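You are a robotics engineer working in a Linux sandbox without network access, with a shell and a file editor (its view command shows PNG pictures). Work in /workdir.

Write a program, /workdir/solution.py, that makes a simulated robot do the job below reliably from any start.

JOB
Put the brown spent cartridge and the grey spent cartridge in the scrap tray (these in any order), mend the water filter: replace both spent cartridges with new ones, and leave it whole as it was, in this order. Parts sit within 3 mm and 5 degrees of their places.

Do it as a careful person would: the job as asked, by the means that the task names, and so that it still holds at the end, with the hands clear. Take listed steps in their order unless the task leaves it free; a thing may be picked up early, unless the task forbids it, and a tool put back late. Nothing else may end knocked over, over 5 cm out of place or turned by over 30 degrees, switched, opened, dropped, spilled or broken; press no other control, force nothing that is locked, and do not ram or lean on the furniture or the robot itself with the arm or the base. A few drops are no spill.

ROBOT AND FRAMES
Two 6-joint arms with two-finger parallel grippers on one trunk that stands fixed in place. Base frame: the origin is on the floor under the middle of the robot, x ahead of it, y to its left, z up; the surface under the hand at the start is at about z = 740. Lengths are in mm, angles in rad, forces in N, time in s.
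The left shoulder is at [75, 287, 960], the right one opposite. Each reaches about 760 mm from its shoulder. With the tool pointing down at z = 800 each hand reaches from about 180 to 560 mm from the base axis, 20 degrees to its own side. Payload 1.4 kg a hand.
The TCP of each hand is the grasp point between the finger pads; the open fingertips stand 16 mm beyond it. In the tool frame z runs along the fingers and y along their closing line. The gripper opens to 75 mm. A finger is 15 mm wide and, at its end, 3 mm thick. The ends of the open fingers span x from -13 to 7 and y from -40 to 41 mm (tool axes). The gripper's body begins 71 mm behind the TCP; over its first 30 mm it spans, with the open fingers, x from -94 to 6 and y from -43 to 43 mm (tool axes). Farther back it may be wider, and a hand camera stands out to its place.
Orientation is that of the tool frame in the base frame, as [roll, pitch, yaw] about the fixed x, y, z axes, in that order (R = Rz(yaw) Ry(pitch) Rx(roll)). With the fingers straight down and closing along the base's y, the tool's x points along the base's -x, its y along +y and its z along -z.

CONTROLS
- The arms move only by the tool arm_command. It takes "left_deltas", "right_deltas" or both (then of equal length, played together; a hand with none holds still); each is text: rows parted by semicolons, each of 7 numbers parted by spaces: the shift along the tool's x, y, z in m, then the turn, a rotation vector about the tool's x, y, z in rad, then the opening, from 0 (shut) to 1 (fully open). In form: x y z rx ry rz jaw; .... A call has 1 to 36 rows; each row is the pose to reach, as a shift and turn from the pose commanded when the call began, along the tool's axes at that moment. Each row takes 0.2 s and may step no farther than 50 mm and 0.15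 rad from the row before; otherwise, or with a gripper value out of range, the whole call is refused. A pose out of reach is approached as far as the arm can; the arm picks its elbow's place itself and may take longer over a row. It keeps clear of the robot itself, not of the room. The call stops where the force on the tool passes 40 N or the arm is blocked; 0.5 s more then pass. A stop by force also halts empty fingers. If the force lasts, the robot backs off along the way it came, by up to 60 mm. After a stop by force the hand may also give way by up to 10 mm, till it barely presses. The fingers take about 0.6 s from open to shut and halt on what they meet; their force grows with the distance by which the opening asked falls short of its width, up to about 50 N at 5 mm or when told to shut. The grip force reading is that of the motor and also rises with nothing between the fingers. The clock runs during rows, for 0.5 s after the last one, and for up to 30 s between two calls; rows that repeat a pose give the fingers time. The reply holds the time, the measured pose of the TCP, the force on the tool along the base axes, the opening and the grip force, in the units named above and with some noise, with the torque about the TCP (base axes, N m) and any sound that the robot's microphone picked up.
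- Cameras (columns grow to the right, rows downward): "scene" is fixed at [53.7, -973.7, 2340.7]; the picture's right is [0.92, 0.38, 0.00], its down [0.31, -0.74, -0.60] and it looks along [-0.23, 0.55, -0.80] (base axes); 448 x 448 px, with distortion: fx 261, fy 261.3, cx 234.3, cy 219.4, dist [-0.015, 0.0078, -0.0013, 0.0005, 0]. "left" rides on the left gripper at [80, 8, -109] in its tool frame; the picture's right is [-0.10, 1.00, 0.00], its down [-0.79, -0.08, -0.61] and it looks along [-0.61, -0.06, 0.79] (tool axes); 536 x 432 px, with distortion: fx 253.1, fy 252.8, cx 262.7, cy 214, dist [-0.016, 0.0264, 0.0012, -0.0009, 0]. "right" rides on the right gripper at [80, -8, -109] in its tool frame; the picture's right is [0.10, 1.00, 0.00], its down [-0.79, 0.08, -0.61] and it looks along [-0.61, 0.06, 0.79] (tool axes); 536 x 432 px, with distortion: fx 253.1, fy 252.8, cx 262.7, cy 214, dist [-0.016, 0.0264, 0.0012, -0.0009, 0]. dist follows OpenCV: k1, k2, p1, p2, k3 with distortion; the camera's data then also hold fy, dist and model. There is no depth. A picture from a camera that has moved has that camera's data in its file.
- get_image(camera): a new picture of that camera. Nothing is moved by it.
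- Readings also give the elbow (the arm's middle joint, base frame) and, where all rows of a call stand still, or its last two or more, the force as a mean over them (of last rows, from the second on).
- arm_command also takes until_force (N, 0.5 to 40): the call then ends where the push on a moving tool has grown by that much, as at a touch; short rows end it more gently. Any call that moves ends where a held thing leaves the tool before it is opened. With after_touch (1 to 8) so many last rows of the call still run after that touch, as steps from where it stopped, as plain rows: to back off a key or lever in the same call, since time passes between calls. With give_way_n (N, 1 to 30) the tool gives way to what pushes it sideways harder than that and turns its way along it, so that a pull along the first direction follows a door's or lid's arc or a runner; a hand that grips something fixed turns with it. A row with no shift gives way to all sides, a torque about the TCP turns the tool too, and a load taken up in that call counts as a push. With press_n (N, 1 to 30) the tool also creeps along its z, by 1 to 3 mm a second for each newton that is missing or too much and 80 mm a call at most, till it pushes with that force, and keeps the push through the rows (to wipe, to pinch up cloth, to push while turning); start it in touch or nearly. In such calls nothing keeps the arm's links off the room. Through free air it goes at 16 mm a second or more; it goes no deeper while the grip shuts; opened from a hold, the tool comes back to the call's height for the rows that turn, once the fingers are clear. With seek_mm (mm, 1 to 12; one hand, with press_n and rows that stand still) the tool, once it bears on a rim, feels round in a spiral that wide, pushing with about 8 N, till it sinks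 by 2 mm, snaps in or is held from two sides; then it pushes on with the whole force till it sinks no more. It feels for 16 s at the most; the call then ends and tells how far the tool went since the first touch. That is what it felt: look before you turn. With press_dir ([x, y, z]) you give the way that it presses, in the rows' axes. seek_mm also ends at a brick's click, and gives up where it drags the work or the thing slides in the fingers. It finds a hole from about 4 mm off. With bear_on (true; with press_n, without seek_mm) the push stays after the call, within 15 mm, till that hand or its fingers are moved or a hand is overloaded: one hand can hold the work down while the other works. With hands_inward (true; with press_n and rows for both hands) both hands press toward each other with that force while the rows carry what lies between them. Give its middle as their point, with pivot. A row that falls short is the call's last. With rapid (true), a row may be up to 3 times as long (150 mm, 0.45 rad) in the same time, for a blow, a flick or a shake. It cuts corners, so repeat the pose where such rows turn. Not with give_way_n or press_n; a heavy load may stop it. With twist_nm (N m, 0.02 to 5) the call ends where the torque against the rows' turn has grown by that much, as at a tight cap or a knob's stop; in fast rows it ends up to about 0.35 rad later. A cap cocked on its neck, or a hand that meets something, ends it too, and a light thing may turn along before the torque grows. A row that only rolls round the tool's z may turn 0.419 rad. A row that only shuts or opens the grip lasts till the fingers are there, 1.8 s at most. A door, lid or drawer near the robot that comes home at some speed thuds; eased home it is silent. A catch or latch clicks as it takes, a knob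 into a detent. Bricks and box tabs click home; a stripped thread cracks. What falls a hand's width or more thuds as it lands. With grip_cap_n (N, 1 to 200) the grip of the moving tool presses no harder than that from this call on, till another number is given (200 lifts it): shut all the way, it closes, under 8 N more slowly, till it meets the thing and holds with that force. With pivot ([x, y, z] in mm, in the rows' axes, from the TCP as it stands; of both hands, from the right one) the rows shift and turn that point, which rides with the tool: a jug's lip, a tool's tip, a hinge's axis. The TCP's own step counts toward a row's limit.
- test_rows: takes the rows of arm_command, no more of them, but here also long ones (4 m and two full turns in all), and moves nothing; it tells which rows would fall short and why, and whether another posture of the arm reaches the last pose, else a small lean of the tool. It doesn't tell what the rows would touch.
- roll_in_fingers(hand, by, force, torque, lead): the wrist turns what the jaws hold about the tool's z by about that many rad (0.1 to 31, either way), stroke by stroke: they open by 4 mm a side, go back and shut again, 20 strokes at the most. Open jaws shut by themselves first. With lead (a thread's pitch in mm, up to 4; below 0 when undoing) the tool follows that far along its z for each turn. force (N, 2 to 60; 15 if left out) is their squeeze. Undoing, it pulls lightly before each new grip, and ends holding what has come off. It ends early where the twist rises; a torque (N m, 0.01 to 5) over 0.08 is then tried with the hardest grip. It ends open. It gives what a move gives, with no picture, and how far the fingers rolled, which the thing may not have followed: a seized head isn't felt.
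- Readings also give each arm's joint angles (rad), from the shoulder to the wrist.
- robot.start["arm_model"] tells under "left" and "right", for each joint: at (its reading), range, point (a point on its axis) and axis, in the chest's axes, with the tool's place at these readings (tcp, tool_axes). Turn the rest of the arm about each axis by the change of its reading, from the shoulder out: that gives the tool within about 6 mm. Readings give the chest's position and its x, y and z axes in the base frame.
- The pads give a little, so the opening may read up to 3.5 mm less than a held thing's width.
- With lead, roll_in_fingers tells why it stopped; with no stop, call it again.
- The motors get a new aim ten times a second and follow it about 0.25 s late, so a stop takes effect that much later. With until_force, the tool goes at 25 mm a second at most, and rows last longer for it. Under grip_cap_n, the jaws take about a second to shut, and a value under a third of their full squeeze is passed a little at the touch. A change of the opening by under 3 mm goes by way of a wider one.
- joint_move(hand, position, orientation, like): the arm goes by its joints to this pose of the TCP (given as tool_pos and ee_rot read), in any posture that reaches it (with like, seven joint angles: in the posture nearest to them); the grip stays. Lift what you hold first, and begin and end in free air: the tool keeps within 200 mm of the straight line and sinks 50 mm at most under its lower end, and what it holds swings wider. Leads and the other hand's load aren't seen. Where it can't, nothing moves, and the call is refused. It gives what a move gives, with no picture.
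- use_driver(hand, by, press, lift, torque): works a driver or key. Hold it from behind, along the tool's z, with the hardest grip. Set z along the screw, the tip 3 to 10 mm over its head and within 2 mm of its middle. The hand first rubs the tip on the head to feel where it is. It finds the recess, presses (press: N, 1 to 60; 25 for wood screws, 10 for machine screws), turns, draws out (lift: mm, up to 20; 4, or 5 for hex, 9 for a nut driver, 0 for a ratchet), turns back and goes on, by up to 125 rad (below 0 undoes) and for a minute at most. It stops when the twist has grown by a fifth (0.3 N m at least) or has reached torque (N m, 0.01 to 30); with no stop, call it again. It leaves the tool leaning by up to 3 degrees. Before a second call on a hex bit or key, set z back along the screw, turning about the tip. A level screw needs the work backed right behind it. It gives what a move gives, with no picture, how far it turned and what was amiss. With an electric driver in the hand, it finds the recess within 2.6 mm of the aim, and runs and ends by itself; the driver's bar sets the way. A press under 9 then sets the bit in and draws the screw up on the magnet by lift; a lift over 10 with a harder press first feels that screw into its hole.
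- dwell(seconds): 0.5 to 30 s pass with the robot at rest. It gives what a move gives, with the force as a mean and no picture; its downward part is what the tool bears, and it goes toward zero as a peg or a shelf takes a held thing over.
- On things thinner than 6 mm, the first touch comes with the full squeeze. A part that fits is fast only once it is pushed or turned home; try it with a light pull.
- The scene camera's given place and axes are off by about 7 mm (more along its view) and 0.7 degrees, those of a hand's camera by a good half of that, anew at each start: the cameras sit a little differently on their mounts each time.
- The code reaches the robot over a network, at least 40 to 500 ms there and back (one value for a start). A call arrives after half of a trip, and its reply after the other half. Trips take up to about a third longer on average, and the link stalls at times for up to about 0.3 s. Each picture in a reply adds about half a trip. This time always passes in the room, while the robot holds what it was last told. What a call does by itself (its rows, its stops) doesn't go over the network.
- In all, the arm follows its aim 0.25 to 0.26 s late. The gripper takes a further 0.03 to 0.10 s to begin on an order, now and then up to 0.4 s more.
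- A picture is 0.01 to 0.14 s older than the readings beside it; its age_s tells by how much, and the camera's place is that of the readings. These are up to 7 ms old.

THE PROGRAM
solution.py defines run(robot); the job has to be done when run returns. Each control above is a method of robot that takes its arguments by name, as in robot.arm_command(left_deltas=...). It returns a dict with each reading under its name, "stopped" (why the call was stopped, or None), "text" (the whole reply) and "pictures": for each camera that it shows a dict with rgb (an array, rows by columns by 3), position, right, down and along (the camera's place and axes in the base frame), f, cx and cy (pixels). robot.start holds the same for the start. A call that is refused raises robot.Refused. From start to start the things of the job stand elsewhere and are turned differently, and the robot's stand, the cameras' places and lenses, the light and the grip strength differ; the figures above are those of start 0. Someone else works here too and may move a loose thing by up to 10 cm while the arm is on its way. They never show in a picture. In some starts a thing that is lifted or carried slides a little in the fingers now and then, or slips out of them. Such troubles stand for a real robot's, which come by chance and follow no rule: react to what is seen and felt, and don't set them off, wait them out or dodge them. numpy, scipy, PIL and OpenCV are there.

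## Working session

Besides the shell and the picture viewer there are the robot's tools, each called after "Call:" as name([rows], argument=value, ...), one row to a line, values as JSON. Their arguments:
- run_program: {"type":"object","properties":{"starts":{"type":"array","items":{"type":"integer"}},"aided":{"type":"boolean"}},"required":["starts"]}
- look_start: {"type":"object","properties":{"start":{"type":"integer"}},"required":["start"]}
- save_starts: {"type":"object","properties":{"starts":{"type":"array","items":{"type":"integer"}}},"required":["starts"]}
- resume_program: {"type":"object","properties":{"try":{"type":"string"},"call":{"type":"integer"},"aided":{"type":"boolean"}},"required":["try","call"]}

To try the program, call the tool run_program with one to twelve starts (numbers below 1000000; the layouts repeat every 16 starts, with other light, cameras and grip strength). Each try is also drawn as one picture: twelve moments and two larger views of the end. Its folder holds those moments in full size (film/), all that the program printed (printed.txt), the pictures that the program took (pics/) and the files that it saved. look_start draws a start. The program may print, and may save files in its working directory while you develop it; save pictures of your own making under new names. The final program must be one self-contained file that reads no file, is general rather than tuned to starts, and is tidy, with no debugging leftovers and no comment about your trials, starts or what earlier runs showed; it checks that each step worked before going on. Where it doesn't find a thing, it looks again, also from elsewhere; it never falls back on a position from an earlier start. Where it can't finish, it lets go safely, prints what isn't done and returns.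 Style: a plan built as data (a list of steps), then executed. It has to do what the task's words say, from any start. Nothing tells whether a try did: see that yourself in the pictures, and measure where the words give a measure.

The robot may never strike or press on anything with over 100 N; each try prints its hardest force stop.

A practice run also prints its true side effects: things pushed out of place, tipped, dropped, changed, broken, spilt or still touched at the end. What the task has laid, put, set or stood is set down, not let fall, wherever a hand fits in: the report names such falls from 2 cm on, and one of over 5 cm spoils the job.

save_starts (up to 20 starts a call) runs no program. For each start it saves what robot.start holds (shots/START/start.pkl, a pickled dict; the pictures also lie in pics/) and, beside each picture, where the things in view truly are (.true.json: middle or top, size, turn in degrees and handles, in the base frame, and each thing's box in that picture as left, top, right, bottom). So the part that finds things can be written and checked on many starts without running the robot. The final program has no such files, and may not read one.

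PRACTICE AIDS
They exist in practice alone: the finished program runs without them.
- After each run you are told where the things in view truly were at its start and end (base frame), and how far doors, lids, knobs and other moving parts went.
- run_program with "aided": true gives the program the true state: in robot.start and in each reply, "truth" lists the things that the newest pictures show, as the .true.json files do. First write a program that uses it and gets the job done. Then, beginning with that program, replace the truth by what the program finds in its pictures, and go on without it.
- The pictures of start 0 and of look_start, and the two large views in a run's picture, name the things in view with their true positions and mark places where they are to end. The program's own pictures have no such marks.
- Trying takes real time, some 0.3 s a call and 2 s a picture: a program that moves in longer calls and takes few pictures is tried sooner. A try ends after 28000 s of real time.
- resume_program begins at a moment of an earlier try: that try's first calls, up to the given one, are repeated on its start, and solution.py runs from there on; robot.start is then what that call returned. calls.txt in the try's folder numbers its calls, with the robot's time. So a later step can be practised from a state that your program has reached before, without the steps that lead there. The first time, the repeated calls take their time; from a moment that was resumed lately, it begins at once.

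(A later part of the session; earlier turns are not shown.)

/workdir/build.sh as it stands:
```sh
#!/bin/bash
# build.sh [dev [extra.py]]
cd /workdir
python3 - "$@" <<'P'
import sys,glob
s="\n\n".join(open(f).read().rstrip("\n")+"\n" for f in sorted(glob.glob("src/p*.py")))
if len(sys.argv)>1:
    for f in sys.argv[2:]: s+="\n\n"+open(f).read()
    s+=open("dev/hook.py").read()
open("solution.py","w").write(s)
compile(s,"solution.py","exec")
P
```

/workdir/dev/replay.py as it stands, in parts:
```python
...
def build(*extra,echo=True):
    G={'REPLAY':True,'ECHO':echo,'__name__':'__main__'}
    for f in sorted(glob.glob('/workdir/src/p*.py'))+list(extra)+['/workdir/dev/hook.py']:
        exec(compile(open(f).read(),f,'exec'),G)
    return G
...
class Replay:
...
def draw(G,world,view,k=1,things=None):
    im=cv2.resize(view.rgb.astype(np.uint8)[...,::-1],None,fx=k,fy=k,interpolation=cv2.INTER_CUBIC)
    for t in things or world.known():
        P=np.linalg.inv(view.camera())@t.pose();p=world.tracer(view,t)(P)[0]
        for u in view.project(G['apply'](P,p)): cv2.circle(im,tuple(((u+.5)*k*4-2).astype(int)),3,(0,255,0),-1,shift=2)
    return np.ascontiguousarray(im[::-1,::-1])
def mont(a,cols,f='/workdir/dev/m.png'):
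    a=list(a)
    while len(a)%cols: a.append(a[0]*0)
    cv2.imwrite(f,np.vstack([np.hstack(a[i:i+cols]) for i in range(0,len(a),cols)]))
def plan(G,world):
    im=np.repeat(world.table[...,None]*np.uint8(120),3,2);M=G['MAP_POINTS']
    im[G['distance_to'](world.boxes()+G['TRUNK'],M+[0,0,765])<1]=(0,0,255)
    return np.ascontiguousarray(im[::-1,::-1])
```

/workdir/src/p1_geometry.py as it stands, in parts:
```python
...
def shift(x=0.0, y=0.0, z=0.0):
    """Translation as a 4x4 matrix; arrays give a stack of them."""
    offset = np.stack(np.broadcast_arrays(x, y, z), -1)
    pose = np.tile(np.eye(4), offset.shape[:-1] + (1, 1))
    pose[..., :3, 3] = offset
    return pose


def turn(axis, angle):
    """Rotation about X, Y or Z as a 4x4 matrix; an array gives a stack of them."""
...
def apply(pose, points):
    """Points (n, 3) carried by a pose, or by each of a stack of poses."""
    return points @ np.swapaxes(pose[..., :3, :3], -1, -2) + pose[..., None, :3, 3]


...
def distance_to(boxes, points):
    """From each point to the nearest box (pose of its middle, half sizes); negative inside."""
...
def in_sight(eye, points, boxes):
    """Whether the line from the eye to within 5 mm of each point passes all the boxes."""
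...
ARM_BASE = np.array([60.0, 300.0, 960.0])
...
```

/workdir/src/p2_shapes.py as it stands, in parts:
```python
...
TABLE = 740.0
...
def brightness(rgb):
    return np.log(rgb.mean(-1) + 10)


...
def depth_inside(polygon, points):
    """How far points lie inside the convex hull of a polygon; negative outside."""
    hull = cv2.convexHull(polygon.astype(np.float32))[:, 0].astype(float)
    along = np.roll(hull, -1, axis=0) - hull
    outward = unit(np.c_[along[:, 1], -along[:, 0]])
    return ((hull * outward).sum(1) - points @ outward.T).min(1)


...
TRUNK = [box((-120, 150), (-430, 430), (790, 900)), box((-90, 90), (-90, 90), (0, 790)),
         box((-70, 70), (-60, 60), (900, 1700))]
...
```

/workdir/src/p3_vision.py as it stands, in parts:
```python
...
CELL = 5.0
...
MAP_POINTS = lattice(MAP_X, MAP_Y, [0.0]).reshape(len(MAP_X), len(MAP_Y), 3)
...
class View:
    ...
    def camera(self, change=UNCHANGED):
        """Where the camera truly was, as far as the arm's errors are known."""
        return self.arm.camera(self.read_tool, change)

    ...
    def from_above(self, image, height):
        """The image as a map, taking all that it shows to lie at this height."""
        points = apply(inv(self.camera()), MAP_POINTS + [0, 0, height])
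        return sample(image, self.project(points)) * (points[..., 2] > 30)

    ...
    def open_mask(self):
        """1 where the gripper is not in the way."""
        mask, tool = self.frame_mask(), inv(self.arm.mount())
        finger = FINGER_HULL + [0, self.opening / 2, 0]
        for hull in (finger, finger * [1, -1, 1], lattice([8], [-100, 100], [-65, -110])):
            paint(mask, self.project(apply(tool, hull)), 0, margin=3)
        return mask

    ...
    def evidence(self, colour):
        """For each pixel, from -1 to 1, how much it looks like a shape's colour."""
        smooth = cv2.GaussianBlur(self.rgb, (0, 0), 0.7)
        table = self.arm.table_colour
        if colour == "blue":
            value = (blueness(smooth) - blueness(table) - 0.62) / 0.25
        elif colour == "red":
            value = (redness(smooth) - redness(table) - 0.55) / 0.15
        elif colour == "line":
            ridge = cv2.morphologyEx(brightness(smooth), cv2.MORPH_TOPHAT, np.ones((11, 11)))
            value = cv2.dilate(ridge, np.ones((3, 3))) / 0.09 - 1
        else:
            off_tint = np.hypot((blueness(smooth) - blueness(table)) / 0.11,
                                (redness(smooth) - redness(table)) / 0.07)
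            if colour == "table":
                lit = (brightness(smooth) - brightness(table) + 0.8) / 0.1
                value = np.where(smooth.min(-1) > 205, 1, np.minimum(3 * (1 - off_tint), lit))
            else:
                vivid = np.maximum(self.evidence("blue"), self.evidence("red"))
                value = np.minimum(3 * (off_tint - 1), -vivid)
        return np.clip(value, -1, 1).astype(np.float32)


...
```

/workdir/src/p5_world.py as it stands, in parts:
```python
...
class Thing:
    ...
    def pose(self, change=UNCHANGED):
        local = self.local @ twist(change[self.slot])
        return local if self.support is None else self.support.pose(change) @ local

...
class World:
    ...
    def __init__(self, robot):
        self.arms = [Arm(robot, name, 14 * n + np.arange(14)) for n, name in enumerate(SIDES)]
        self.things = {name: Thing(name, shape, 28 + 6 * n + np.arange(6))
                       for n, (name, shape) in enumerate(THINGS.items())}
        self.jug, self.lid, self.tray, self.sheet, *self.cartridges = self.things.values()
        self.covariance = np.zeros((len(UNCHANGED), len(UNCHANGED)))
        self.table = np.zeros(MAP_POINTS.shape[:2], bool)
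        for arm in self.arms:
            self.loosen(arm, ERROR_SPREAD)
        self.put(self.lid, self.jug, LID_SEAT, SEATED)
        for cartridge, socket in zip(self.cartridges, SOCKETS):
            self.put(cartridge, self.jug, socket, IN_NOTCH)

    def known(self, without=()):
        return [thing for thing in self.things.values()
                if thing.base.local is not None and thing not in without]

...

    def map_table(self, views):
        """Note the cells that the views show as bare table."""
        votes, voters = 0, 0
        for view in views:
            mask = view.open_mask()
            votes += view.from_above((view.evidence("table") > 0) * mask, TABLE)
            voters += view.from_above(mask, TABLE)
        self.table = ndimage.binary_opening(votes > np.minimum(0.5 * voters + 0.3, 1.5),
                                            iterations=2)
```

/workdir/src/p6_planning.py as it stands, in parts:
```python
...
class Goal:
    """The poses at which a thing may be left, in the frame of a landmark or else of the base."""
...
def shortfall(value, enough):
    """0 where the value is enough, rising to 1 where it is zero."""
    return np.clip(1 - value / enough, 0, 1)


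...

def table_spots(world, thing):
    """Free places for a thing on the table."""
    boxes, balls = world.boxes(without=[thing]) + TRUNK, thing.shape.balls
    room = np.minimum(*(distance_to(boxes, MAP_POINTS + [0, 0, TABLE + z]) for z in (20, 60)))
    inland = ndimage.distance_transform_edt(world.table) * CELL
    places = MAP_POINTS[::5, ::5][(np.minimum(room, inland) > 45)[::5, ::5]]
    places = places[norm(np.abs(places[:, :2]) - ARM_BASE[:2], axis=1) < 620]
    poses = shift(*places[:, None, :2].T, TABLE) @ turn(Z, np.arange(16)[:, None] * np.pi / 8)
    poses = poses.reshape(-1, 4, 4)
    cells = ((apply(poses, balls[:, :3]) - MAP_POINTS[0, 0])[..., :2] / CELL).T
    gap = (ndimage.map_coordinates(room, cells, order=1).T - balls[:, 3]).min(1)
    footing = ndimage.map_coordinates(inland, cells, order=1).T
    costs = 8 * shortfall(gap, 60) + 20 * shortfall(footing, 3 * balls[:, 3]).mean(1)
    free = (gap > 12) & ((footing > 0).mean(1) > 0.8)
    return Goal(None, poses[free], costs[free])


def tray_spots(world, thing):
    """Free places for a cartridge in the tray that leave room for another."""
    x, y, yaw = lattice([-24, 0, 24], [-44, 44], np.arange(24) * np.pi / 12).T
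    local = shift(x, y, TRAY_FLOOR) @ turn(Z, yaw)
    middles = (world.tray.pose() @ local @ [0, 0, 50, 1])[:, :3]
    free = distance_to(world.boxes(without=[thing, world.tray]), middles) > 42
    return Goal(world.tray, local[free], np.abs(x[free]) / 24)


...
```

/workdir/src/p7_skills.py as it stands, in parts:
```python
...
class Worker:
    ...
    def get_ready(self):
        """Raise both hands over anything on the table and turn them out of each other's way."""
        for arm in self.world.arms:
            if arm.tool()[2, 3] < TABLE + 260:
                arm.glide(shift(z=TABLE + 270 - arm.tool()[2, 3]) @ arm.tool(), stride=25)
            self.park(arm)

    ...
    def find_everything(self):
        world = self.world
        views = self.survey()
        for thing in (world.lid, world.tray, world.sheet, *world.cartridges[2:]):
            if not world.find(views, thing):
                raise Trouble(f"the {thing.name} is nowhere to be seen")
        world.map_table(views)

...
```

Call:
run_program(starts=[16,17,18,19,20,21,22,26,27,28,30,31], aided=true)

```text
start 16: the program ran to its end; ended at 35 s after 25 calls; force stops 0; side effects: none; picture: runs/011_start16/film.png
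truly, at the start (base frame, mm): scrap tray top [308.0, 294.0, 744.0], turned -45.0 degrees; filter jug middle [438.0, -61.0, 811.0], turned -69.0 degrees; new cartridge middle [732.0, -81.0, 783.0], turned -53.0 degrees; new cartridge middle [617.0, 26.0, 783.0], turned -83.0 degrees; jug lid middle [430.0, -38.0, 894.0], turned -69.0 degrees; scrap tray middle [308.0, 294.0, 755.0], turned -45.0 degrees; leaflet middle [655.0, 307.0, 873.0], turned -53.0 degrees
truly, at the end (base frame, mm): spent cartridge middle [415.0, -9.0, 828.0], turned -69.0 degrees; scrap tray top [308.0, 294.0, 744.0], turned -45.0 degrees; spent cartridge middle [448.0, -93.0, 828.0], turned -69.0 degrees; filter jug middle [438.0, -61.0, 811.0], turned -69.0 degrees; new cartridge middle [732.0, -81.0, 783.0], turned -53.0 degrees; new cartridge middle [617.0, 26.0, 783.0], turned -83.0 degrees; jug lid middle [430.0, -38.0, 894.0], turned -69.0 degrees; scrap tray middle [308.0, 294.0, 755.0], turned -45.0 degrees

start 17: the program ran to its end; ended at 36 s after 25 calls; force stops 0; side effects: none; picture: runs/011_start17/film.png
truly, at the start (base frame, mm): spent cartridge middle [451.0, 85.0, 828.0], turned -131.0 degrees; scrap tray top [718.0, 46.0, 744.0], turned -135.0 degrees; spent cartridge middle [393.0, 17.0, 828.0], turned -131.0 degrees; filter jug middle [416.0, 40.0, 811.0], turned -131.0 degrees; new cartridge middle [482.0, -89.0, 783.0], turned -77.0 degrees; new cartridge middle [446.0, -238.0, 783.0], turned 112.0 degrees; jug lid middle [432.0, 59.0, 894.0], turned -131.0 degrees
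truly, at the end (base frame, mm): spent cartridge middle [451.0, 85.0, 828.0], turned -131.0 degrees; scrap tray top [718.0, 46.0, 744.0], turned -135.0 degrees; spent cartridge middle [393.0, 17.0, 828.0], turned -131.0 degrees; filter jug middle [416.0, 40.0, 811.0], turned -131.0 degrees; new cartridge middle [482.0, -89.0, 783.0], turned -77.0 degrees; new cartridge middle [446.0, -238.0, 783.0], turned 112.0 degrees; jug lid middle [432.0, 59.0, 894.0], turned -131.0 degrees; leaflet middle [679.0, -306.0, 873.0], turned -133.0 degrees

start 18: the program ran to its end; ended at 35 s after 26 calls; force stops 0; side effects: none; picture: runs/011_start18/film.png
truly, at the start (base frame, mm): scrap tray top [308.0, 293.0, 744.0], turned -45.0 degrees; spent cartridge middle [454.0, 0.0, 828.0], turned -37.0 degrees; filter jug middle [429.0, 22.0, 811.0], turned -37.0 degrees; new cartridge middle [476.0, 187.0, 783.0], turned 168.0 degrees; new cartridge middle [633.0, -109.0, 783.0], turned 23.0 degrees; jug lid middle [409.0, 37.0, 894.0], turned -37.0 degrees; scrap tray middle [308.0, 293.0, 755.0], turned -45.0 degrees
truly, at the end (base frame, mm): spent cartridge middle [382.0, 54.0, 828.0], turned -37.0 degrees; scrap tray top [308.0, 293.0, 744.0], turned -45.0 degrees; spent cartridge middle [454.0, 0.0, 828.0], turned -37.0 degrees; filter jug middle [429.0, 22.0, 811.0], turned -37.0 degrees; new cartridge middle [476.0, 187.0, 783.0], turned 168.0 degrees; new cartridge middle [633.0, -109.0, 783.0], turned 23.0 degrees; jug lid middle [409.0, 37.0, 894.0], turned -37.0 degrees; scrap tray middle [308.0, 293.0, 755.0], turned -45.0 degrees

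start 19: the program ran to its end; ended at 36 s after 25 calls; force stops 0; side effects: none; picture: runs/011_start19/film.png
truly, at the start (base frame, mm): spent cartridge middle [427.0, -24.0, 828.0], turned -40.0 degrees; scrap tray top [449.0, 223.0, 744.0], turned -45.0 degrees; filter jug middle [473.0, -58.0, 811.0], turned -40.0 degrees; new cartridge middle [698.0, -92.0, 783.0], turned 38.0 degrees; new cartridge middle [539.0, 74.0, 783.0], turned -100.0 degrees; jug lid middle [454.0, -42.0, 894.0], turned -40.0 degrees; scrap tray middle [449.0, 223.0, 755.0], turned -45.0 degrees
truly, at the end (base frame, mm): spent cartridge middle [427.0, -24.0, 828.0], turned -40.0 degrees; scrap tray top [449.0, 223.0, 744.0], turned -45.0 degrees; spent cartridge middle [496.0, -82.0, 828.0], turned -40.0 degrees; filter jug middle [473.0, -58.0, 811.0], turned -40.0 degrees; new cartridge middle [698.0, -92.0, 783.0], turned 38.0 degrees; new cartridge middle [539.0, 74.0, 783.0], turned -100.0 degrees; jug lid middle [454.0, -42.0, 894.0], turned -40.0 degrees

start 20: the program ran to its end; ended at 41 s after 25 calls; force stops 0; side effects: none; picture: runs/011_start20/film.png
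truly, at the start (base frame, mm): spent cartridge middle [380.0, -61.0, 828.0], turned -24.0 degrees; scrap tray top [308.0, 293.0, 744.0], turned -45.0 degrees; spent cartridge middle [462.0, -98.0, 828.0], turned -24.0 degrees; filter jug middle [433.0, -82.0, 811.0], turned -24.0 degrees; new cartridge middle [487.0, 143.0, 783.0], turned -40.0 degrees; new cartridge middle [644.0, -58.0, 783.0], turned 55.0 degrees; jug lid middle [411.0, -72.0, 894.0], turned -24.0 degrees; scrap tray middle [308.0, 293.0, 755.0], turned -45.0 degrees; leaflet middle [701.0, 168.0, 873.0], turned -41.0 degrees
truly, at the end (base frame, mm): spent cartridge middle [380.0, -61.0, 828.0], turned -24.0 degrees; scrap tray top [308.0, 293.0, 744.0], turned -45.0 degrees; spent cartridge middle [462.0, -98.0, 828.0], turned -24.0 degrees; filter jug middle [433.0, -82.0, 811.0], turned -24.0 degrees; new cartridge middle [487.0, 143.0, 783.0], turned -40.0 degrees; new cartridge middle [644.0, -58.0, 783.0], turned 55.0 degrees; jug lid middle [411.0, -72.0, 894.0], turned -24.0 degrees; scrap tray middle [308.0, 293.0, 755.0], turned -45.0 degrees

start 21: the program ran to its end; ended at 34 s after 25 calls; force stops 0; side effects: none; picture: runs/011_start21/film.png
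truly, at the start (base frame, mm): spent cartridge middle [414.0, -17.0, 828.0], turned -49.0 degrees; scrap tray top [378.0, 223.0, 744.0], turned -45.0 degrees; spent cartridge middle [473.0, -84.0, 828.0], turned -49.0 degrees; filter jug middle [453.0, -57.0, 811.0], turned -49.0 degrees; new cartridge middle [512.0, 116.0, 783.0], turned 103.0 degrees; new cartridge middle [673.0, -160.0, 783.0], turned -29.0 degrees; jug lid middle [437.0, -39.0, 894.0], turned -49.0 degrees; scrap tray middle [378.0, 223.0, 755.0], turned -45.0 degrees; leaflet middle [657.0, 284.0, 873.0], turned -52.0 degrees
truly, at the end (base frame, mm): spent cartridge middle [414.0, -17.0, 828.0], turned -49.0 degrees; scrap tray top [378.0, 223.0, 744.0], turned -45.0 degrees; spent cartridge middle [473.0, -84.0, 828.0], turned -49.0 degrees; filter jug middle [453.0, -57.0, 811.0], turned -49.0 degrees; new cartridge middle [512.0, 116.0, 783.0], turned 103.0 degrees; new cartridge middle [673.0, -160.0, 783.0], turned -29.0 degrees; jug lid middle [437.0, -39.0, 894.0], turned -49.0 degrees; scrap tray middle [378.0, 223.0, 755.0], turned -45.0 degrees

start 22: the program ran to its end; ended at 46 s after 25 calls; force stops 0; side effects: none; picture: runs/011_start22/film.png
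truly, at the start (base frame, mm): spent cartridge middle [489.0, -160.0, 828.0], turned -40.0 degrees; scrap tray top [378.0, 223.0, 744.0], turned -45.0 degrees; filter jug middle [534.0, -194.0, 811.0], turned -40.0 degrees; new cartridge middle [579.0, -35.0, 783.0], turned 130.0 degrees; new cartridge middle [473.0, 53.0, 783.0], turned 51.0 degrees; jug lid middle [515.0, -178.0, 894.0], turned -40.0 degrees; scrap tray middle [378.0, 223.0, 755.0], turned -45.0 degrees
truly, at the end (base frame, mm): spent cartridge middle [489.0, -160.0, 828.0], turned -40.0 degrees; scrap tray top [378.0, 223.0, 744.0], turned -45.0 degrees; filter jug middle [534.0, -194.0, 811.0], turned -40.0 degrees; new cartridge middle [579.0, -35.0, 783.0], turned 130.0 degrees; new cartridge middle [473.0, 53.0, 783.0], turned 51.0 degrees; jug lid middle [515.0, -178.0, 894.0], turned -40.0 degrees; scrap tray middle [378.0, 223.0, 755.0], turned -45.0 degrees

start 26: the program ran to its end; ended at 39 s after 25 calls; force stops 0; side effects: none; picture: runs/011_start26/film.png
truly, at the start (base frame, mm): scrap tray top [718.0, 117.0, 744.0], turned -135.0 degrees; filter jug middle [439.0, 43.0, 811.0], turned -144.0 degrees; new cartridge middle [598.0, -13.0, 783.0], turned 108.0 degrees; new cartridge middle [360.0, -339.0, 783.0], turned -77.0 degrees; jug lid middle [459.0, 58.0, 894.0], turned -144.0 degrees
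truly, at the end (base frame, mm): spent cartridge middle [483.0, 79.0, 828.0], turned -144.0 degrees; scrap tray top [718.0, 117.0, 744.0], turned -135.0 degrees; spent cartridge middle [411.0, 26.0, 828.0], turned -144.0 degrees; filter jug middle [439.0, 43.0, 811.0], turned -144.0 degrees; new cartridge middle [598.0, -13.0, 783.0], turned 108.0 degrees; new cartridge middle [360.0, -339.0, 783.0], turned -77.0 degrees; jug lid middle [459.0, 58.0, 894.0], turned -144.0 degrees

start 27: the program ran to its end; ended at 37 s after 25 calls; force stops 0; side effects: none; picture: runs/011_start27/film.png
truly, at the start (base frame, mm): spent cartridge middle [368.0, 51.0, 828.0], turned -52.0 degrees; scrap tray top [308.0, 364.0, 744.0], turned -45.0 degrees; spent cartridge middle [423.0, -20.0, 828.0], turned -52.0 degrees; filter jug middle [405.0, 8.0, 811.0], turned -52.0 degrees; new cartridge middle [649.0, -81.0, 783.0], turned -72.0 degrees; new cartridge middle [583.0, 86.0, 783.0], turned -109.0 degrees; jug lid middle [390.0, 27.0, 894.0], turned -52.0 degrees; scrap tray middle [308.0, 364.0, 755.0], turned -45.0 degrees
truly, at the end (base frame, mm): spent cartridge middle [368.0, 51.0, 828.0], turned -52.0 degrees; spent cartridge middle [423.0, -20.0, 828.0], turned -52.0 degrees; filter jug middle [405.0, 8.0, 811.0], turned -52.0 degrees; new cartridge middle [649.0, -81.0, 783.0], turned -72.0 degrees; new cartridge middle [583.0, 86.0, 783.0], turned -109.0 degrees; jug lid middle [390.0, 27.0, 894.0], turned -52.0 degrees; scrap tray middle [308.0, 364.0, 755.0], turned -45.0 degrees

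start 28: the program ran to its end; ended at 39 s after 25 calls; force stops 0; side effects: none; picture: runs/011_start28/film.png
truly, at the start (base frame, mm): spent cartridge middle [440.0, -181.0, 828.0], turned -89.0 degrees; scrap tray top [575.0, 240.0, 744.0], turned -90.0 degrees; spent cartridge middle [441.0, -271.0, 828.0], turned -89.0 degrees; filter jug middle [443.0, -237.0, 811.0], turned -89.0 degrees; new cartridge middle [627.0, 77.0, 783.0], turned 176.0 degrees; new cartridge middle [542.0, -34.0, 783.0], turned -89.0 degrees; jug lid middle [443.0, -213.0, 894.0], turned -89.0 degrees; scrap tray middle [575.0, 240.0, 755.0], turned -90.0 degrees
truly, at the end (base frame, mm): scrap tray top [575.0, 240.0, 744.0], turned -90.0 degrees; filter jug middle [443.0, -237.0, 811.0], turned -89.0 degrees; new cartridge middle [627.0, 77.0, 783.0], turned 176.0 degrees; new cartridge middle [542.0, -34.0, 783.0], turned -89.0 degrees; jug lid middle [443.0, -213.0, 894.0], turned -89.0 degrees

start 30: the program ran to its end; ended at 38 s after 25 calls; force stops 0; side effects: none; picture: runs/011_start30/film.png
truly, at the start (base frame, mm): scrap tray top [308.0, 294.0, 744.0], turned -45.0 degrees; filter jug middle [444.0, -88.0, 811.0], turned -61.0 degrees; new cartridge middle [252.0, 60.0, 783.0], turned 163.0 degrees; new cartridge middle [698.0, -163.0, 783.0], turned -2.0 degrees; jug lid middle [432.0, -66.0, 894.0], turned -61.0 degrees; scrap tray middle [308.0, 294.0, 755.0], turned -45.0 degrees
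truly, at the end (base frame, mm): spent cartridge middle [414.0, -40.0, 828.0], turned -61.0 degrees; scrap tray top [308.0, 294.0, 744.0], turned -45.0 degrees; spent cartridge middle [458.0, -118.0, 828.0], turned -61.0 degrees; filter jug middle [444.0, -88.0, 811.0], turned -61.0 degrees; new cartridge middle [252.0, 60.0, 783.0], turned 163.0 degrees; new cartridge middle [698.0, -163.0, 783.0], turned -2.0 degrees; jug lid middle [432.0, -66.0, 894.0], turned -61.0 degrees; scrap tray middle [308.0, 294.0, 755.0], turned -45.0 degrees

start 31: the program ran to its end; ended at 34 s after 25 calls; force stops 0; side effects: none; picture: runs/011_start31/film.png
truly, at the start (base frame, mm): spent cartridge middle [401.0, -52.0, 828.0], turned -52.0 degrees; scrap tray top [308.0, 294.0, 744.0], turned -45.0 degrees; spent cartridge middle [456.0, -123.0, 828.0], turned -52.0 degrees; filter jug middle [438.0, -96.0, 811.0], turned -52.0 degrees; new cartridge middle [280.0, 74.0, 783.0], turned -110.0 degrees; new cartridge middle [620.0, -60.0, 783.0], turned 42.0 degrees; jug lid middle [423.0, -76.0, 894.0], turned -52.0 degrees; scrap tray middle [308.0, 294.0, 755.0], turned -45.0 degrees
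truly, at the end (base frame, mm): spent cartridge middle [401.0, -52.0, 828.0], turned -52.0 degrees; spent cartridge middle [456.0, -123.0, 828.0], turned -52.0 degrees; filter jug middle [438.0, -96.0, 811.0], turned -52.0 degrees; new cartridge middle [280.0, 74.0, 783.0], turned -110.0 degrees; new cartridge middle [620.0, -60.0, 783.0], turned 42.0 degrees; jug lid middle [423.0, -76.0, 894.0], turned -52.0 degrees; scrap tray middle [308.0, 294.0, 755.0], turned -45.0 degrees
```

```bash
cd /workdir/dev; cat > t_find.py <<'E'
from replay import *
import time
def one(run,echo=False):
    G=build(echo=echo);w=G['Worker'](G['Proxy'](Replay(run)));w.get_ready();keep=[]
    G['wrap'](G['Worker'],'survey',after=lambda r,*a:keep.extend(r));t=time.time()
    try: w.find_everything()
    except (G['Trouble'],End) as e: print(run,'TROUBLE',e)
    print(run,'%.0fs'%(time.time()-t),' || '.join(t.name[:5]+G['describe'](t).split('| err')[-1].split('tilt')[0] for t in w.world.known() if 'spent' not in t.name and t.name!='jug'),sum('NO' in n for n in G['NOTES']),sum('RELOC' in n for n in G['NOTES']))
    return G,w.world,keep
if __name__=='__main__':
    if len(sys.argv)==2:
        G,W,vs=one(sys.argv[1],True);mont([cv2.resize(draw(G,W,v)[130:],(500,282)) for v in vs]+[cv2.resize(plan(G,W),(500,282))],3)
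    else: mont([plan(*one(r)[:2]) for r in sys.argv[1:]],4)
E
python3 t_find.py 011_start16
```

```text
[0]   fingers left [-3.3 -4.1  7.3]
[0]   fingers right [ 5.7 -0.6 -3.1]
[25]     see r 116/198 d401 x1 o0 lid [423.8 -24.9 893.5] 112.7 lean 0.0 | err [-6.2 13.1 -0.5] -178.3 tilt 0
[25]   RELOCATED lid [436.7 -32.1 893.5] -69.6 lean 0.0 | err [ 6.7  5.9 -0.5] -0.6 tilt 0
[25]     see l 97/116 d432 x1 o1 lid [436.2 -33.  893.5] -69.2 lean 0.1 | err [ 6.2  5.  -0.5] -0.2 tilt 0
[25]     see l 93/124 d479 x2 o1 lid [435.6 -38.5 893.4] -68.0 lean 0.1 | err [ 5.6 -0.5 -0.6] 1.0 tilt 0
[25]     see r 167/199 d441 x2 o1 lid [431.8 -39.3 893.5] -68.4 lean 0.1 | err [ 1.8 -1.3 -0.5] 0.6 tilt 0
[25]     see r 162/200 d439 x3 o1 lid [426.2 -44.3 893.4] -69.4 lean 0.0 | err [-3.8 -6.3 -0.6] -0.4 tilt 0
[25]     see l 125/159 d466 x0 o1 lid [426.5 -44.9 893.4] -69.5 lean 0.0 | err [-3.5 -6.9 -0.6] -0.5 tilt 0
[25]     see r 111/153 d437 x1 o1 lid [425.9 -46.1 893.4] -69.6 lean 0.1 | err [-4.1 -8.1 -0.6] -0.6 tilt 0
[25]     see l 116/117 d480 x1 o1 lid [426.3 -47.  893.4] -69.7 lean 0.1 | err [-3.7 -9.  -0.6] -0.7 tilt 0
[25] find lid True
[25]     see r 93/97 d651 x1 o1 tray [311.6 283.4 755.1] 133.7 lean 0.0 | err [  3.6 -10.6   0.1] -1.3 tilt 0
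[25]     see r 62/64 d669 x1 o1 tray [310.4 283.7 755.1] 133.7 lean 0.0 | err [  2.4 -10.3   0.1] -1.3 tilt 0
[25]     see l 76/82 d430 x6 o1 tray [302.6 286.8 755. ] 134.5 lean 0.1 | err [-5.4 -7.2  0. ] -0.5 tilt 0
[25]     see l 79/81 d428 x1 o1 tray [302.2 287.5 754.9] 134.5 lean 0.1 | err [-5.8 -6.5 -0.1] -0.5 tilt 0
[25]     see r 54/55 d714 x0 o1 tray [302.2 287.5 754.9] 134.5 lean 0.1 | err [-5.8 -6.5 -0.1] -0.5 tilt 0
[25] find tray True
[25]     see l 105/152 d575 x1 o1 sheet [649.  294.7 872.9] -53.4 lean 0.1 | err [ -6.  -12.3  -0.1] -0.4 tilt 0
[25]     see l 96/144 d533 x0 o1 sheet [649.3 295.1 872.9] -53.3 lean 0.1 | err [ -5.7 -11.9  -0.1] -0.3 tilt 0
[25]     see l 89/136 d562 x0 o1 sheet [648.9 295.1 872.9] -53.2 lean 0.0 | err [ -6.1 -11.9  -0.1] -0.2 tilt 0
[25]     see r 111/145 d775 x0 o1 sheet [648.9 295.3 872.9] -53.2 lean 0.1 | err [ -6.1 -11.7  -0.1] -0.2 tilt 0
[25]     see l 113/148 d560 x1 o1 sheet [649.3 295.3 872.9] -53.2 lean 0.1 | err [ -5.7 -11.7  -0.1] -0.2 tilt 0
[25]     see r 81/96 d757 x0 o1 sheet [649.4 295.4 872.9] -53.2 lean 0.1 | err [ -5.6 -11.6  -0.1] -0.2 tilt 0
[25]     see r 91/106 d776 x1 o1 sheet [649.6 294.4 872.8] -53.3 lean 0.1 | err [ -5.4 -12.6  -0.2] -0.3 tilt 0
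[25]     see r 57/73 d723 x1 o1 sheet [649.8 294.7 872.8] -53.3 lean 0.1 | err [ -5.2 -12.3  -0.2] -0.3 tilt 0
[25] find sheet True
[25]     see l 40/44 d613 x0 o0 first new c [613.6  16.2 783. ] 0.0 lean 0.0 | err [-3.4 -9.8 -0. ] 83.0 tilt 0
[25]     see l 43/43 d626 x0 o0 first new c [613.6  15.8 783. ] 0.0 lean 0.0 | err [ -3.4 -10.2  -0. ] 83.0 tilt 0
[25]     see r NO first new c [613.6  15.8 783. ] 0.0 lean 0.0 | err [ -3.4 -10.2  -0. ] 83.0 tilt 0
[25]     see l 40/46 d655 x0 o0 first new c [613.5  15.5 783. ] 0.0 lean 0.0 | err [ -3.5 -10.5  -0. ] 83.0 tilt 0
[25]     see r NO first new c [613.5  15.5 783. ] 0.0 lean 0.0 | err [ -3.5 -10.5  -0. ] 83.0 tilt 0
[25]     see r NO first new c [613.5  15.5 783. ] 0.0 lean 0.0 | err [ -3.5 -10.5  -0. ] 83.0 tilt 0
[25]     see r NO first new c [613.5  15.5 783. ] 0.0 lean 0.0 | err [ -3.5 -10.5  -0. ] 83.0 tilt 0
[25]     see l 40/44 d673 x1 o0 first new c [612.3  15.6 783. ] 0.0 lean 0.0 | err [ -4.7 -10.4  -0. ] 83.0 tilt 0
[25]     see l NO first new c [612.3  15.6 783. ] 0.0 lean 0.0 | err [ -4.7 -10.4  -0. ] 83.0 tilt 0
[25] find first new cartridge True
[25]     see r 37/53 d692 x0 o0 second new  [725.1 -94.3 783. ] 0.0 lean 0.0 | err [ -6.9 -13.3  -0. ] 53.0 tilt 0
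[25]     see r 35/53 d693 x0 o0 second new  [725.  -94.9 783. ] 0.0 lean 0.0 | err [ -7.  -13.9  -0. ] 53.0 tilt 0
[25]     see l 50/55 d729 x1 o0 second new  [727.  -93.8 782.8] -0.0 lean 0.0 | err [ -5.  -12.8  -0.2] 53.0 tilt 0
[25]     see r 35/53 d735 x1 o0 second new  [726.  -93.7 782.8] -0.0 lean 0.0 | err [ -6.  -12.7  -0.2] 53.0 tilt 0
[25]     see r 34/52 d745 x2 o0 second new  [725.1 -92.9 782.8] 0.0 lean 0.0 | err [ -6.9 -11.9  -0.2] 53.0 tilt 0
[25]     see l 66/71 d750 x0 o0 second new  [725.4 -92.6 782.8] -0.0 lean 0.0 | err [ -6.6 -11.6  -0.2] 53.0 tilt 0
[25]     see l 52/54 d774 x0 o0 second new  [725.4 -92.6 782.8] -0.0 lean 0.0 | err [ -6.6 -11.6  -0.2] 53.0 tilt 0
[25]     see l NO second new  [725.4 -92.6 782.8] -0.0 lean 0.0 | err [ -6.6 -11.6  -0.2] 53.0 tilt 0
[25]     see l NO second new  [725.4 -92.6 782.8] -0.0 lean 0.0 | err [ -6.6 -11.6  -0.2] 53.0 tilt 0
[25] find second new cartridge True
011_start16 6s lid [-6.7 -6.7 -0.1] -0.5  || tray [-5.8 -7.4  0. ] -0.6  || sheet [ -5.4 -13.2  -0.1] -0.3  || first [ -5.2 -11.2  -0. ] 83.0  || secon [ -6.6 -11.6  -0.2] 53.0  7 1
```

View /workdir/dev/m.png

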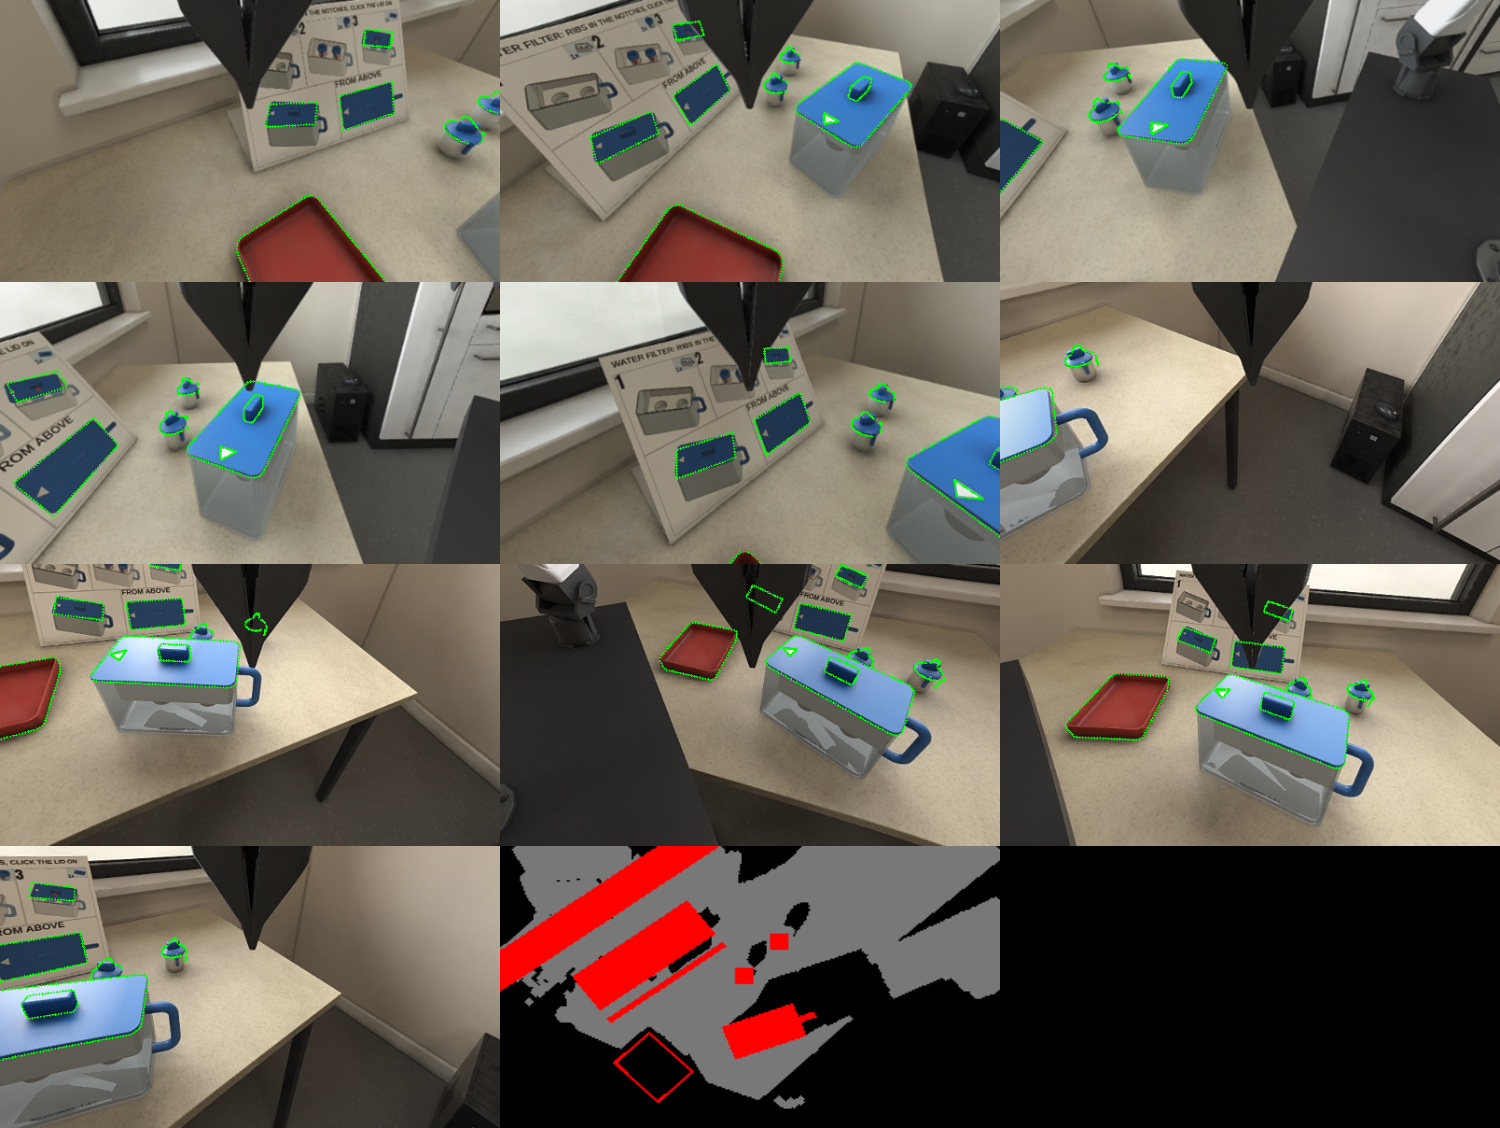

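```bash
cd /workdir; python3 - <<'E'
p='src/p5_world.py';s=open(p).read()
i=s.index('    def map_table')
s=s[:i]+'''    def map_table(self, views):
        """Outline the part of the table top that is within reach."""
        votes, voters = 0, 0
        for view in views:
            mask = view.open_mask()
            votes += view.from_above((view.evidence("table") > 0) * mask, TABLE)
            voters += view.from_above(mask, TABLE)
        bare = ((votes > np.minimum(0.5 * voters + 0.3, 2.5))
                & (norm(np.abs(MAP_POINTS[..., :2]) - ARM_BASE[:2], axis=-1) < 700)
                & (apply(inv(self.sheet.pose()), MAP_POINTS)[..., 1] < 100))
        labels, _ = ndimage.label(ndimage.binary_opening(bare, iterations=2))
        sizes = np.bincount(labels.ravel())
        self.table = MAP_POINTS[(labels > 0) & (sizes[labels] > 0.25 * sizes[1:].max())][:, :2]
'''
s=s.replace("self.table = np.zeros(MAP_POINTS.shape[:2], bool)","self.table = None       # points whose convex hull is known to be table top")
open(p,'w').write(s)
p='src/p6_planning.py';s=open(p).read()
i=s.index('def table_spots');j=s.index('def tray_spots')
s=s[:i]+'''def table_spots(world, thing):
    """Free places for a thing on the table."""
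    boxes, balls = world.boxes(without=[thing]) + TRUNK, thing.shape.balls
    room = np.minimum(*(distance_to(boxes, MAP_POINTS + [0, 0, TABLE + z]) for z in (20, 60)))
    places = MAP_POINTS[::5, ::5][room[::5, ::5] > 45]
    x, y, _ = places[depth_inside(world.table, places[:, :2]) > 50].T
    poses = (shift(x, y, TABLE)[:, None] @ turn(Z, np.arange(16) * np.pi / 8)).reshape(-1, 4, 4)
    centres = apply(poses, balls[:, :3])[..., :2]
    cells = (centres - MAP_POINTS[0, 0, :2]) / CELL
    gap = (ndimage.map_coordinates(room, cells.T, order=1).T - balls[:, 3]).min(1)
    inland = (depth_inside(world.table, centres) - balls[:, 3]).min(1)
    free = (gap > 12) & (inland > -15)
    return Goal(None, poses[free], (8 * shortfall(gap, 60) + 6 * shortfall(inland + 15, 60))[free])


'''+s[j:]
open(p,'w').write(s)
p='src/p2_shapes.py';s=open(p).read()
s=s.replace("points @ outward.T).min(1)","points @ outward.T).min(-1)")
open(p,'w').write(s)
p='dev/replay.py';s=open(p).read()
i=s.index('def plan')
s=s[:i]+'''def plan(G,world,views):
    M=G['MAP_POINTS'];a=[];
    for v in views:
        m=(v.from_above(v.open_mask(),740)>.99)&G['in_sight'](v.camera()[:3,3],M+[0,0,745],world.boxes()+G['TRUNK']);c=np.dstack([v.from_above(c,740) for c in cv2.split(v.rgb)[::-1]]);c[~m]=np.nan;a.append(c)
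    import warnings;warnings.simplefilter('ignore')
    im=np.nan_to_num(np.nanmedian(a,0)).astype(np.uint8)
    im[abs(G['distance_to'](world.boxes()+G['TRUNK'],M+[0,0,765]))<3]=(0,0,255)
    if world.table is not None: im[abs(G['depth_inside'](world.table,M[...,:2]))<3]=(0,255,0)
    return np.ascontiguousarray(im[::-1,::-1])
'''
open(p,'w').write(s)
E
cd dev; sed -i 's/plan(G,W)/plan(G,W,vs)/; s/plan(\*one(r)\[:2\])/plan(*one(r))/' t_find.py; python3 t_find.py $(cd ../runs; ls -d 011*)
```

```text
011_start16 6s lid [-6.7 -6.7 -0.1] -0.5  || tray [-5.8 -7.4  0. ] -0.6  || sheet [ -5.4 -13.2  -0.1] -0.3  || first [ -5.2 -11.2  -0. ] 83.0  || secon [ -6.6 -11.6  -0.2] 53.0  7 1
011_start17 6s lid [ 4.1 -1.2  0.1] 0.3  || traytray [717.7  43.4 754.6] -135.6 lean 0.2 || sheet [-3.8 -4.1  0.1] -0.7  || first [-0.3 -7.  -0.1] -112.0  || secon [ 3.8 -4.8 -0.2] 77.0  4 2
011_start18 6s lid [-2.4 -0.9 -0.2] -0.1  || tray [-3.2  0.4  0.1] -0.4  || sheetsheet [712.7 231.6 872.5] -41.3 lean 0.1 || first [-2.9 -7.  -0.1] -168.0  || secon [-10.3  -1.9  -0.1] -23.0  7 1
011_start19 6s lid [-0.6 -6.1 -0.3] -1.2  || tray [ 2.3 -6.1  0.1] -1.1  || sheetsheet [756.1 228.  872.7] -46.2 lean 0.1 || first [  5.8 -10.7  -0.1] 100.0  || secon [ -2.3 -11.4  -0. ] -38.0  11 0
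011_start20 7s lid [-11.5   8.8  -0.2] 1.1  || tray [-22.    5.8   0.2] 1.3  || sheet [-20.  13.  -1.] 2.2  || first [-16.5   9.4   0. ] 40.0  || secon [-15.7  12.7  -0.2] -55.0  5 0
011_start21 6s lid [-0.7 -7.1  0.1] -0.9  || tray [ 2.2 -8.4  0. ] -1.2  || sheet [  2.6 -17.3  -0.3] -1.0  || first [ -1.  -14.7  -0.2] -103.0  || secon [ -7.8 -11.8  -0.2] 29.0  7 0
011_start22 6s lid [-22.8  -6.7  -0.9] -0.6  || tray [-19.7  -6.    0.3] -0.8  || sheetsheet [733.5 198.4 872.2] -39.9 lean 0.3 || first [-22.4  -7.5   0.2] -51.0  || secon [-22.4 -11.2  -0. ] -130.0  4 2
011_start26 6s lid [-3.7  6.4 -0.3] 1.5  || traytray [705.9 127.  754.6] -133.9 lean 0.3 || sheetsheet [ 759.6 -188.7  872.8] -133.2 lean 0.2 || first [-8.7  5.3 -0. ] -108.0  || secon [4.8 4.7 0.3] 77.0  6 1
011_start27 6s lid [-13.9 -10.5  -0.2] -1.7  || tray [-10.   -9.2   0.5] -1.5  || sheet [-13.6 -21.8  -0.6] -1.2  || first [-18.7 -17.   -0.2] 72.0  || secon [-13.6 -18.6  -0.2] 109.0  4 0
011_start28 6s lid [  5.5 -11.6   0.2] -1.8  || tray [ 16.2 -18.6  -0.4] -1.6  || sheetsheet [835.4  64.9 872.5] -90.5 lean 0.1 || first [ 12.3 -19.9   0.2] 89.0  || secon [ 12.5 -26.4   0.2] -176.0  1 3
011_start30 6s lid [-7.6  6.4 -0.6] 1.1  || tray [-15.2   3.9   0.1] 0.9  || sheet [-15.6   7.4  -0.4] 0.9  || first [-10.8  -1.9   0.3] -163.0  || secon [-8.6 11.9 -0.2] 2.0  0 0
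011_start31 6s lid [-8.  -1.6 -0.1] 0.1  || tray [-13.   -3.1  -0.1] 0.4  || sheet [-13.8  -2.   -0.6] 0.6  || first [-7.1 -7.4  0.3] 110.0  || secon [-11.7  -0.5  -0.1] -42.0  4 1
```

View /workdir/dev/m.png

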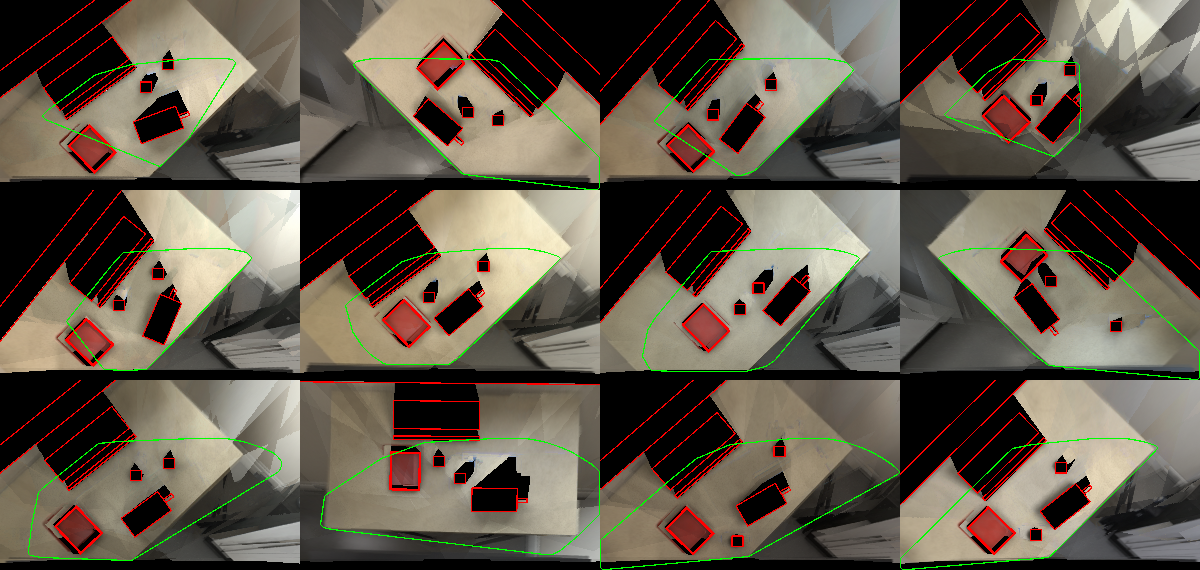

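```bash
cd /workdir; python3 - <<'E'
p='src/p5_world.py';s=open(p).read()
i=s.index('    def map_table')
s=s[:i]+'''    def map_table(self, views):
        """Find the table's front and ends as straight steps in brightness beyond the things."""
        slopes, counts, boxes = 0, 0, self.boxes() + TRUNK
        for view in views:
            shown = ((view.from_above(view.open_mask(), TABLE) > 0.99)
                     & in_sight(view.camera()[:3, 3], MAP_POINTS + [0, 0, TABLE], boxes))
            shown = ndimage.binary_erosion(shown, iterations=4)[..., None]
            slopes += shown * np.dstack(np.gradient(view.from_above(brightness(view.rgb), TABLE)))
            counts += shown
        feet = np.array([thing.pose()[:2, 3] for thing in self.known()])
        used = (counts[..., 0] > 0) & (depth_inside(feet, MAP_POINTS[..., :2]) > -450)
        points, slopes = MAP_POINTS[used][:, :2], slopes[used] / counts[used]
        along, back, _, foot = self.sheet.pose()[:2].T
        self.table_edges = np.array([[*back, back @ foot + 100]] + [
            straight_edge(points, slopes, feet, outward) for outward in (-back, along, -along)])

    def inland(self, points):
        """How far points (x, y) lie from the table's edge; negative beyond it."""
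        return (self.table_edges[:, 2] - points @ self.table_edges[:, :2].T).min(-1)
'''
s=s.replace("self.table = None       # points whose convex hull is known to be table top","self.table_edges = None     # rows of outward normal (x, y) and offset")
open(p,'w').write(s)
p='src/p3_vision.py';s=open(p).read()
s+='''

def straight_edge(points, slopes, inside, outward, farthest=70):
    """The line beyond the inside points across which the slopes agree best: normal, offset.

    Where no line stands out, it is the farthest one that was tried.
    """
    lines = [(0.03, *outward, (inside @ outward).max() + farthest * CELL)]
    for normal in turn(Z, np.arange(-0.3, 0.3, 0.012))[:, :2, :2] @ outward:
        start = (inside @ normal).max()
        cells = np.clip((points @ normal - start) / CELL, 0, farthest).astype(int)
        step = np.bincount(cells, slopes @ normal) / (np.bincount(cells) + 30)
        step = np.abs(ndimage.gaussian_filter1d(step, 1)) * np.linspace(1, 0.5, len(step))
        lines.append((step.max(), *normal, start + (step.argmax() - 1) * CELL))
    return max(lines)[1:]
'''
i=s.index('            if colour == "table":');j=s.index('        return np.clip(value, -1, 1)')
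s=s[:i]+'''            vivid = np.maximum(self.evidence("blue"), self.evidence("red"))
            value = np.minimum(3 * (off_tint - 1), -vivid)
'''+s[j:]
open(p,'w').write(s)
p='src/p6_planning.py';s=open(p).read()
s=s.replace("depth_inside(world.table, places[:, :2])","world.inland(places[:, :2])").replace("depth_inside(world.table, centres)","world.inland(centres)")
open(p,'w').write(s)
p='dev/replay.py';s=open(p).read()
s=s.replace("if world.table is not None: im[abs(G['depth_inside'](world.table,M[...,:2]))<3]","if world.table_edges is not None: im[abs(world.inland(M[...,:2]))<3]")
open(p,'w').write(s)
E
cd dev; python3 t_find.py $(cd ../runs; ls -d 011*) | grep -c lid
```

```text
12
```

View /workdir/dev/m.png

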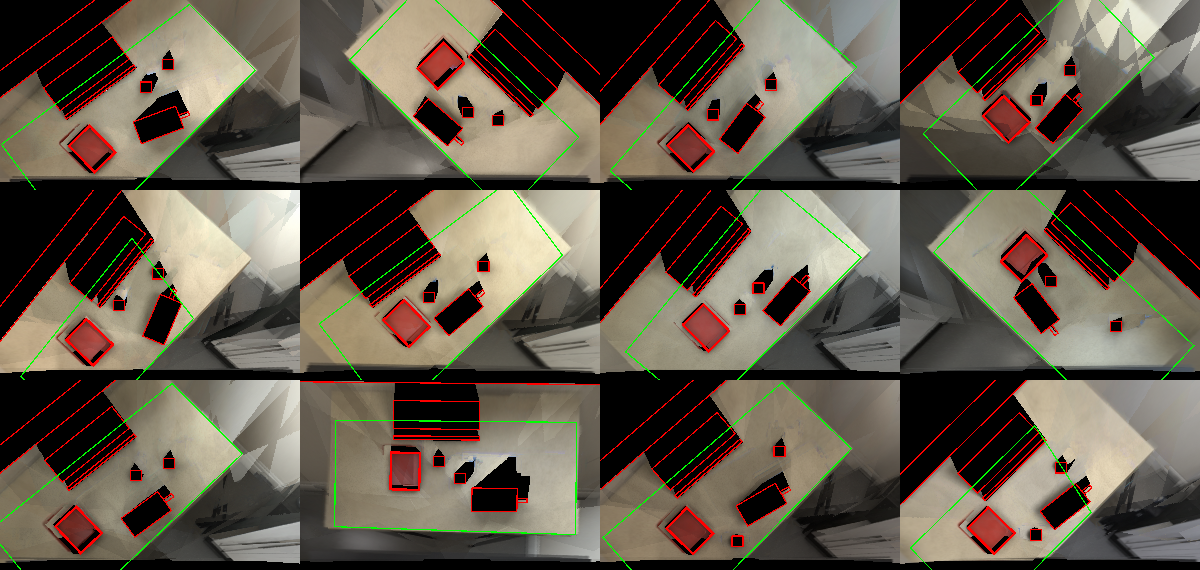

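```bash
cd /workdir; python3 - <<'E'
p='src/p3_vision.py';s=open(p).read()
i=s.index('    lines = [(0.03')
s=s[:i]+'''    lines = [(0.025, *outward, (inside @ outward).max() + farthest)]
    for normal in turn(Z, np.arange(-0.3, 0.3, 0.012))[:, :2, :2] @ outward:
        offsets = (inside @ normal).max() + np.arange(40, farthest, CELL)
        total, count = (np.histogram(points @ normal, offsets, weights=weights)[0]
                        for weights in (slopes @ normal, None))
        step = np.abs(ndimage.gaussian_filter1d(total / np.maximum(count, 90), 1))
        step *= np.linspace(1, 0.5, len(step))
        lines.append((step.max(), *normal, offsets[step.argmax()] - CELL))
    return max(lines)[1:]
'''
s=s.replace("farthest=70","farthest=350")
open(p,'w').write(s)
E
cd dev; python3 t_find.py $(cd ../runs; ls -d 011*) | grep -c lid; cd ..; ./build.sh dev
```

```text
12
```

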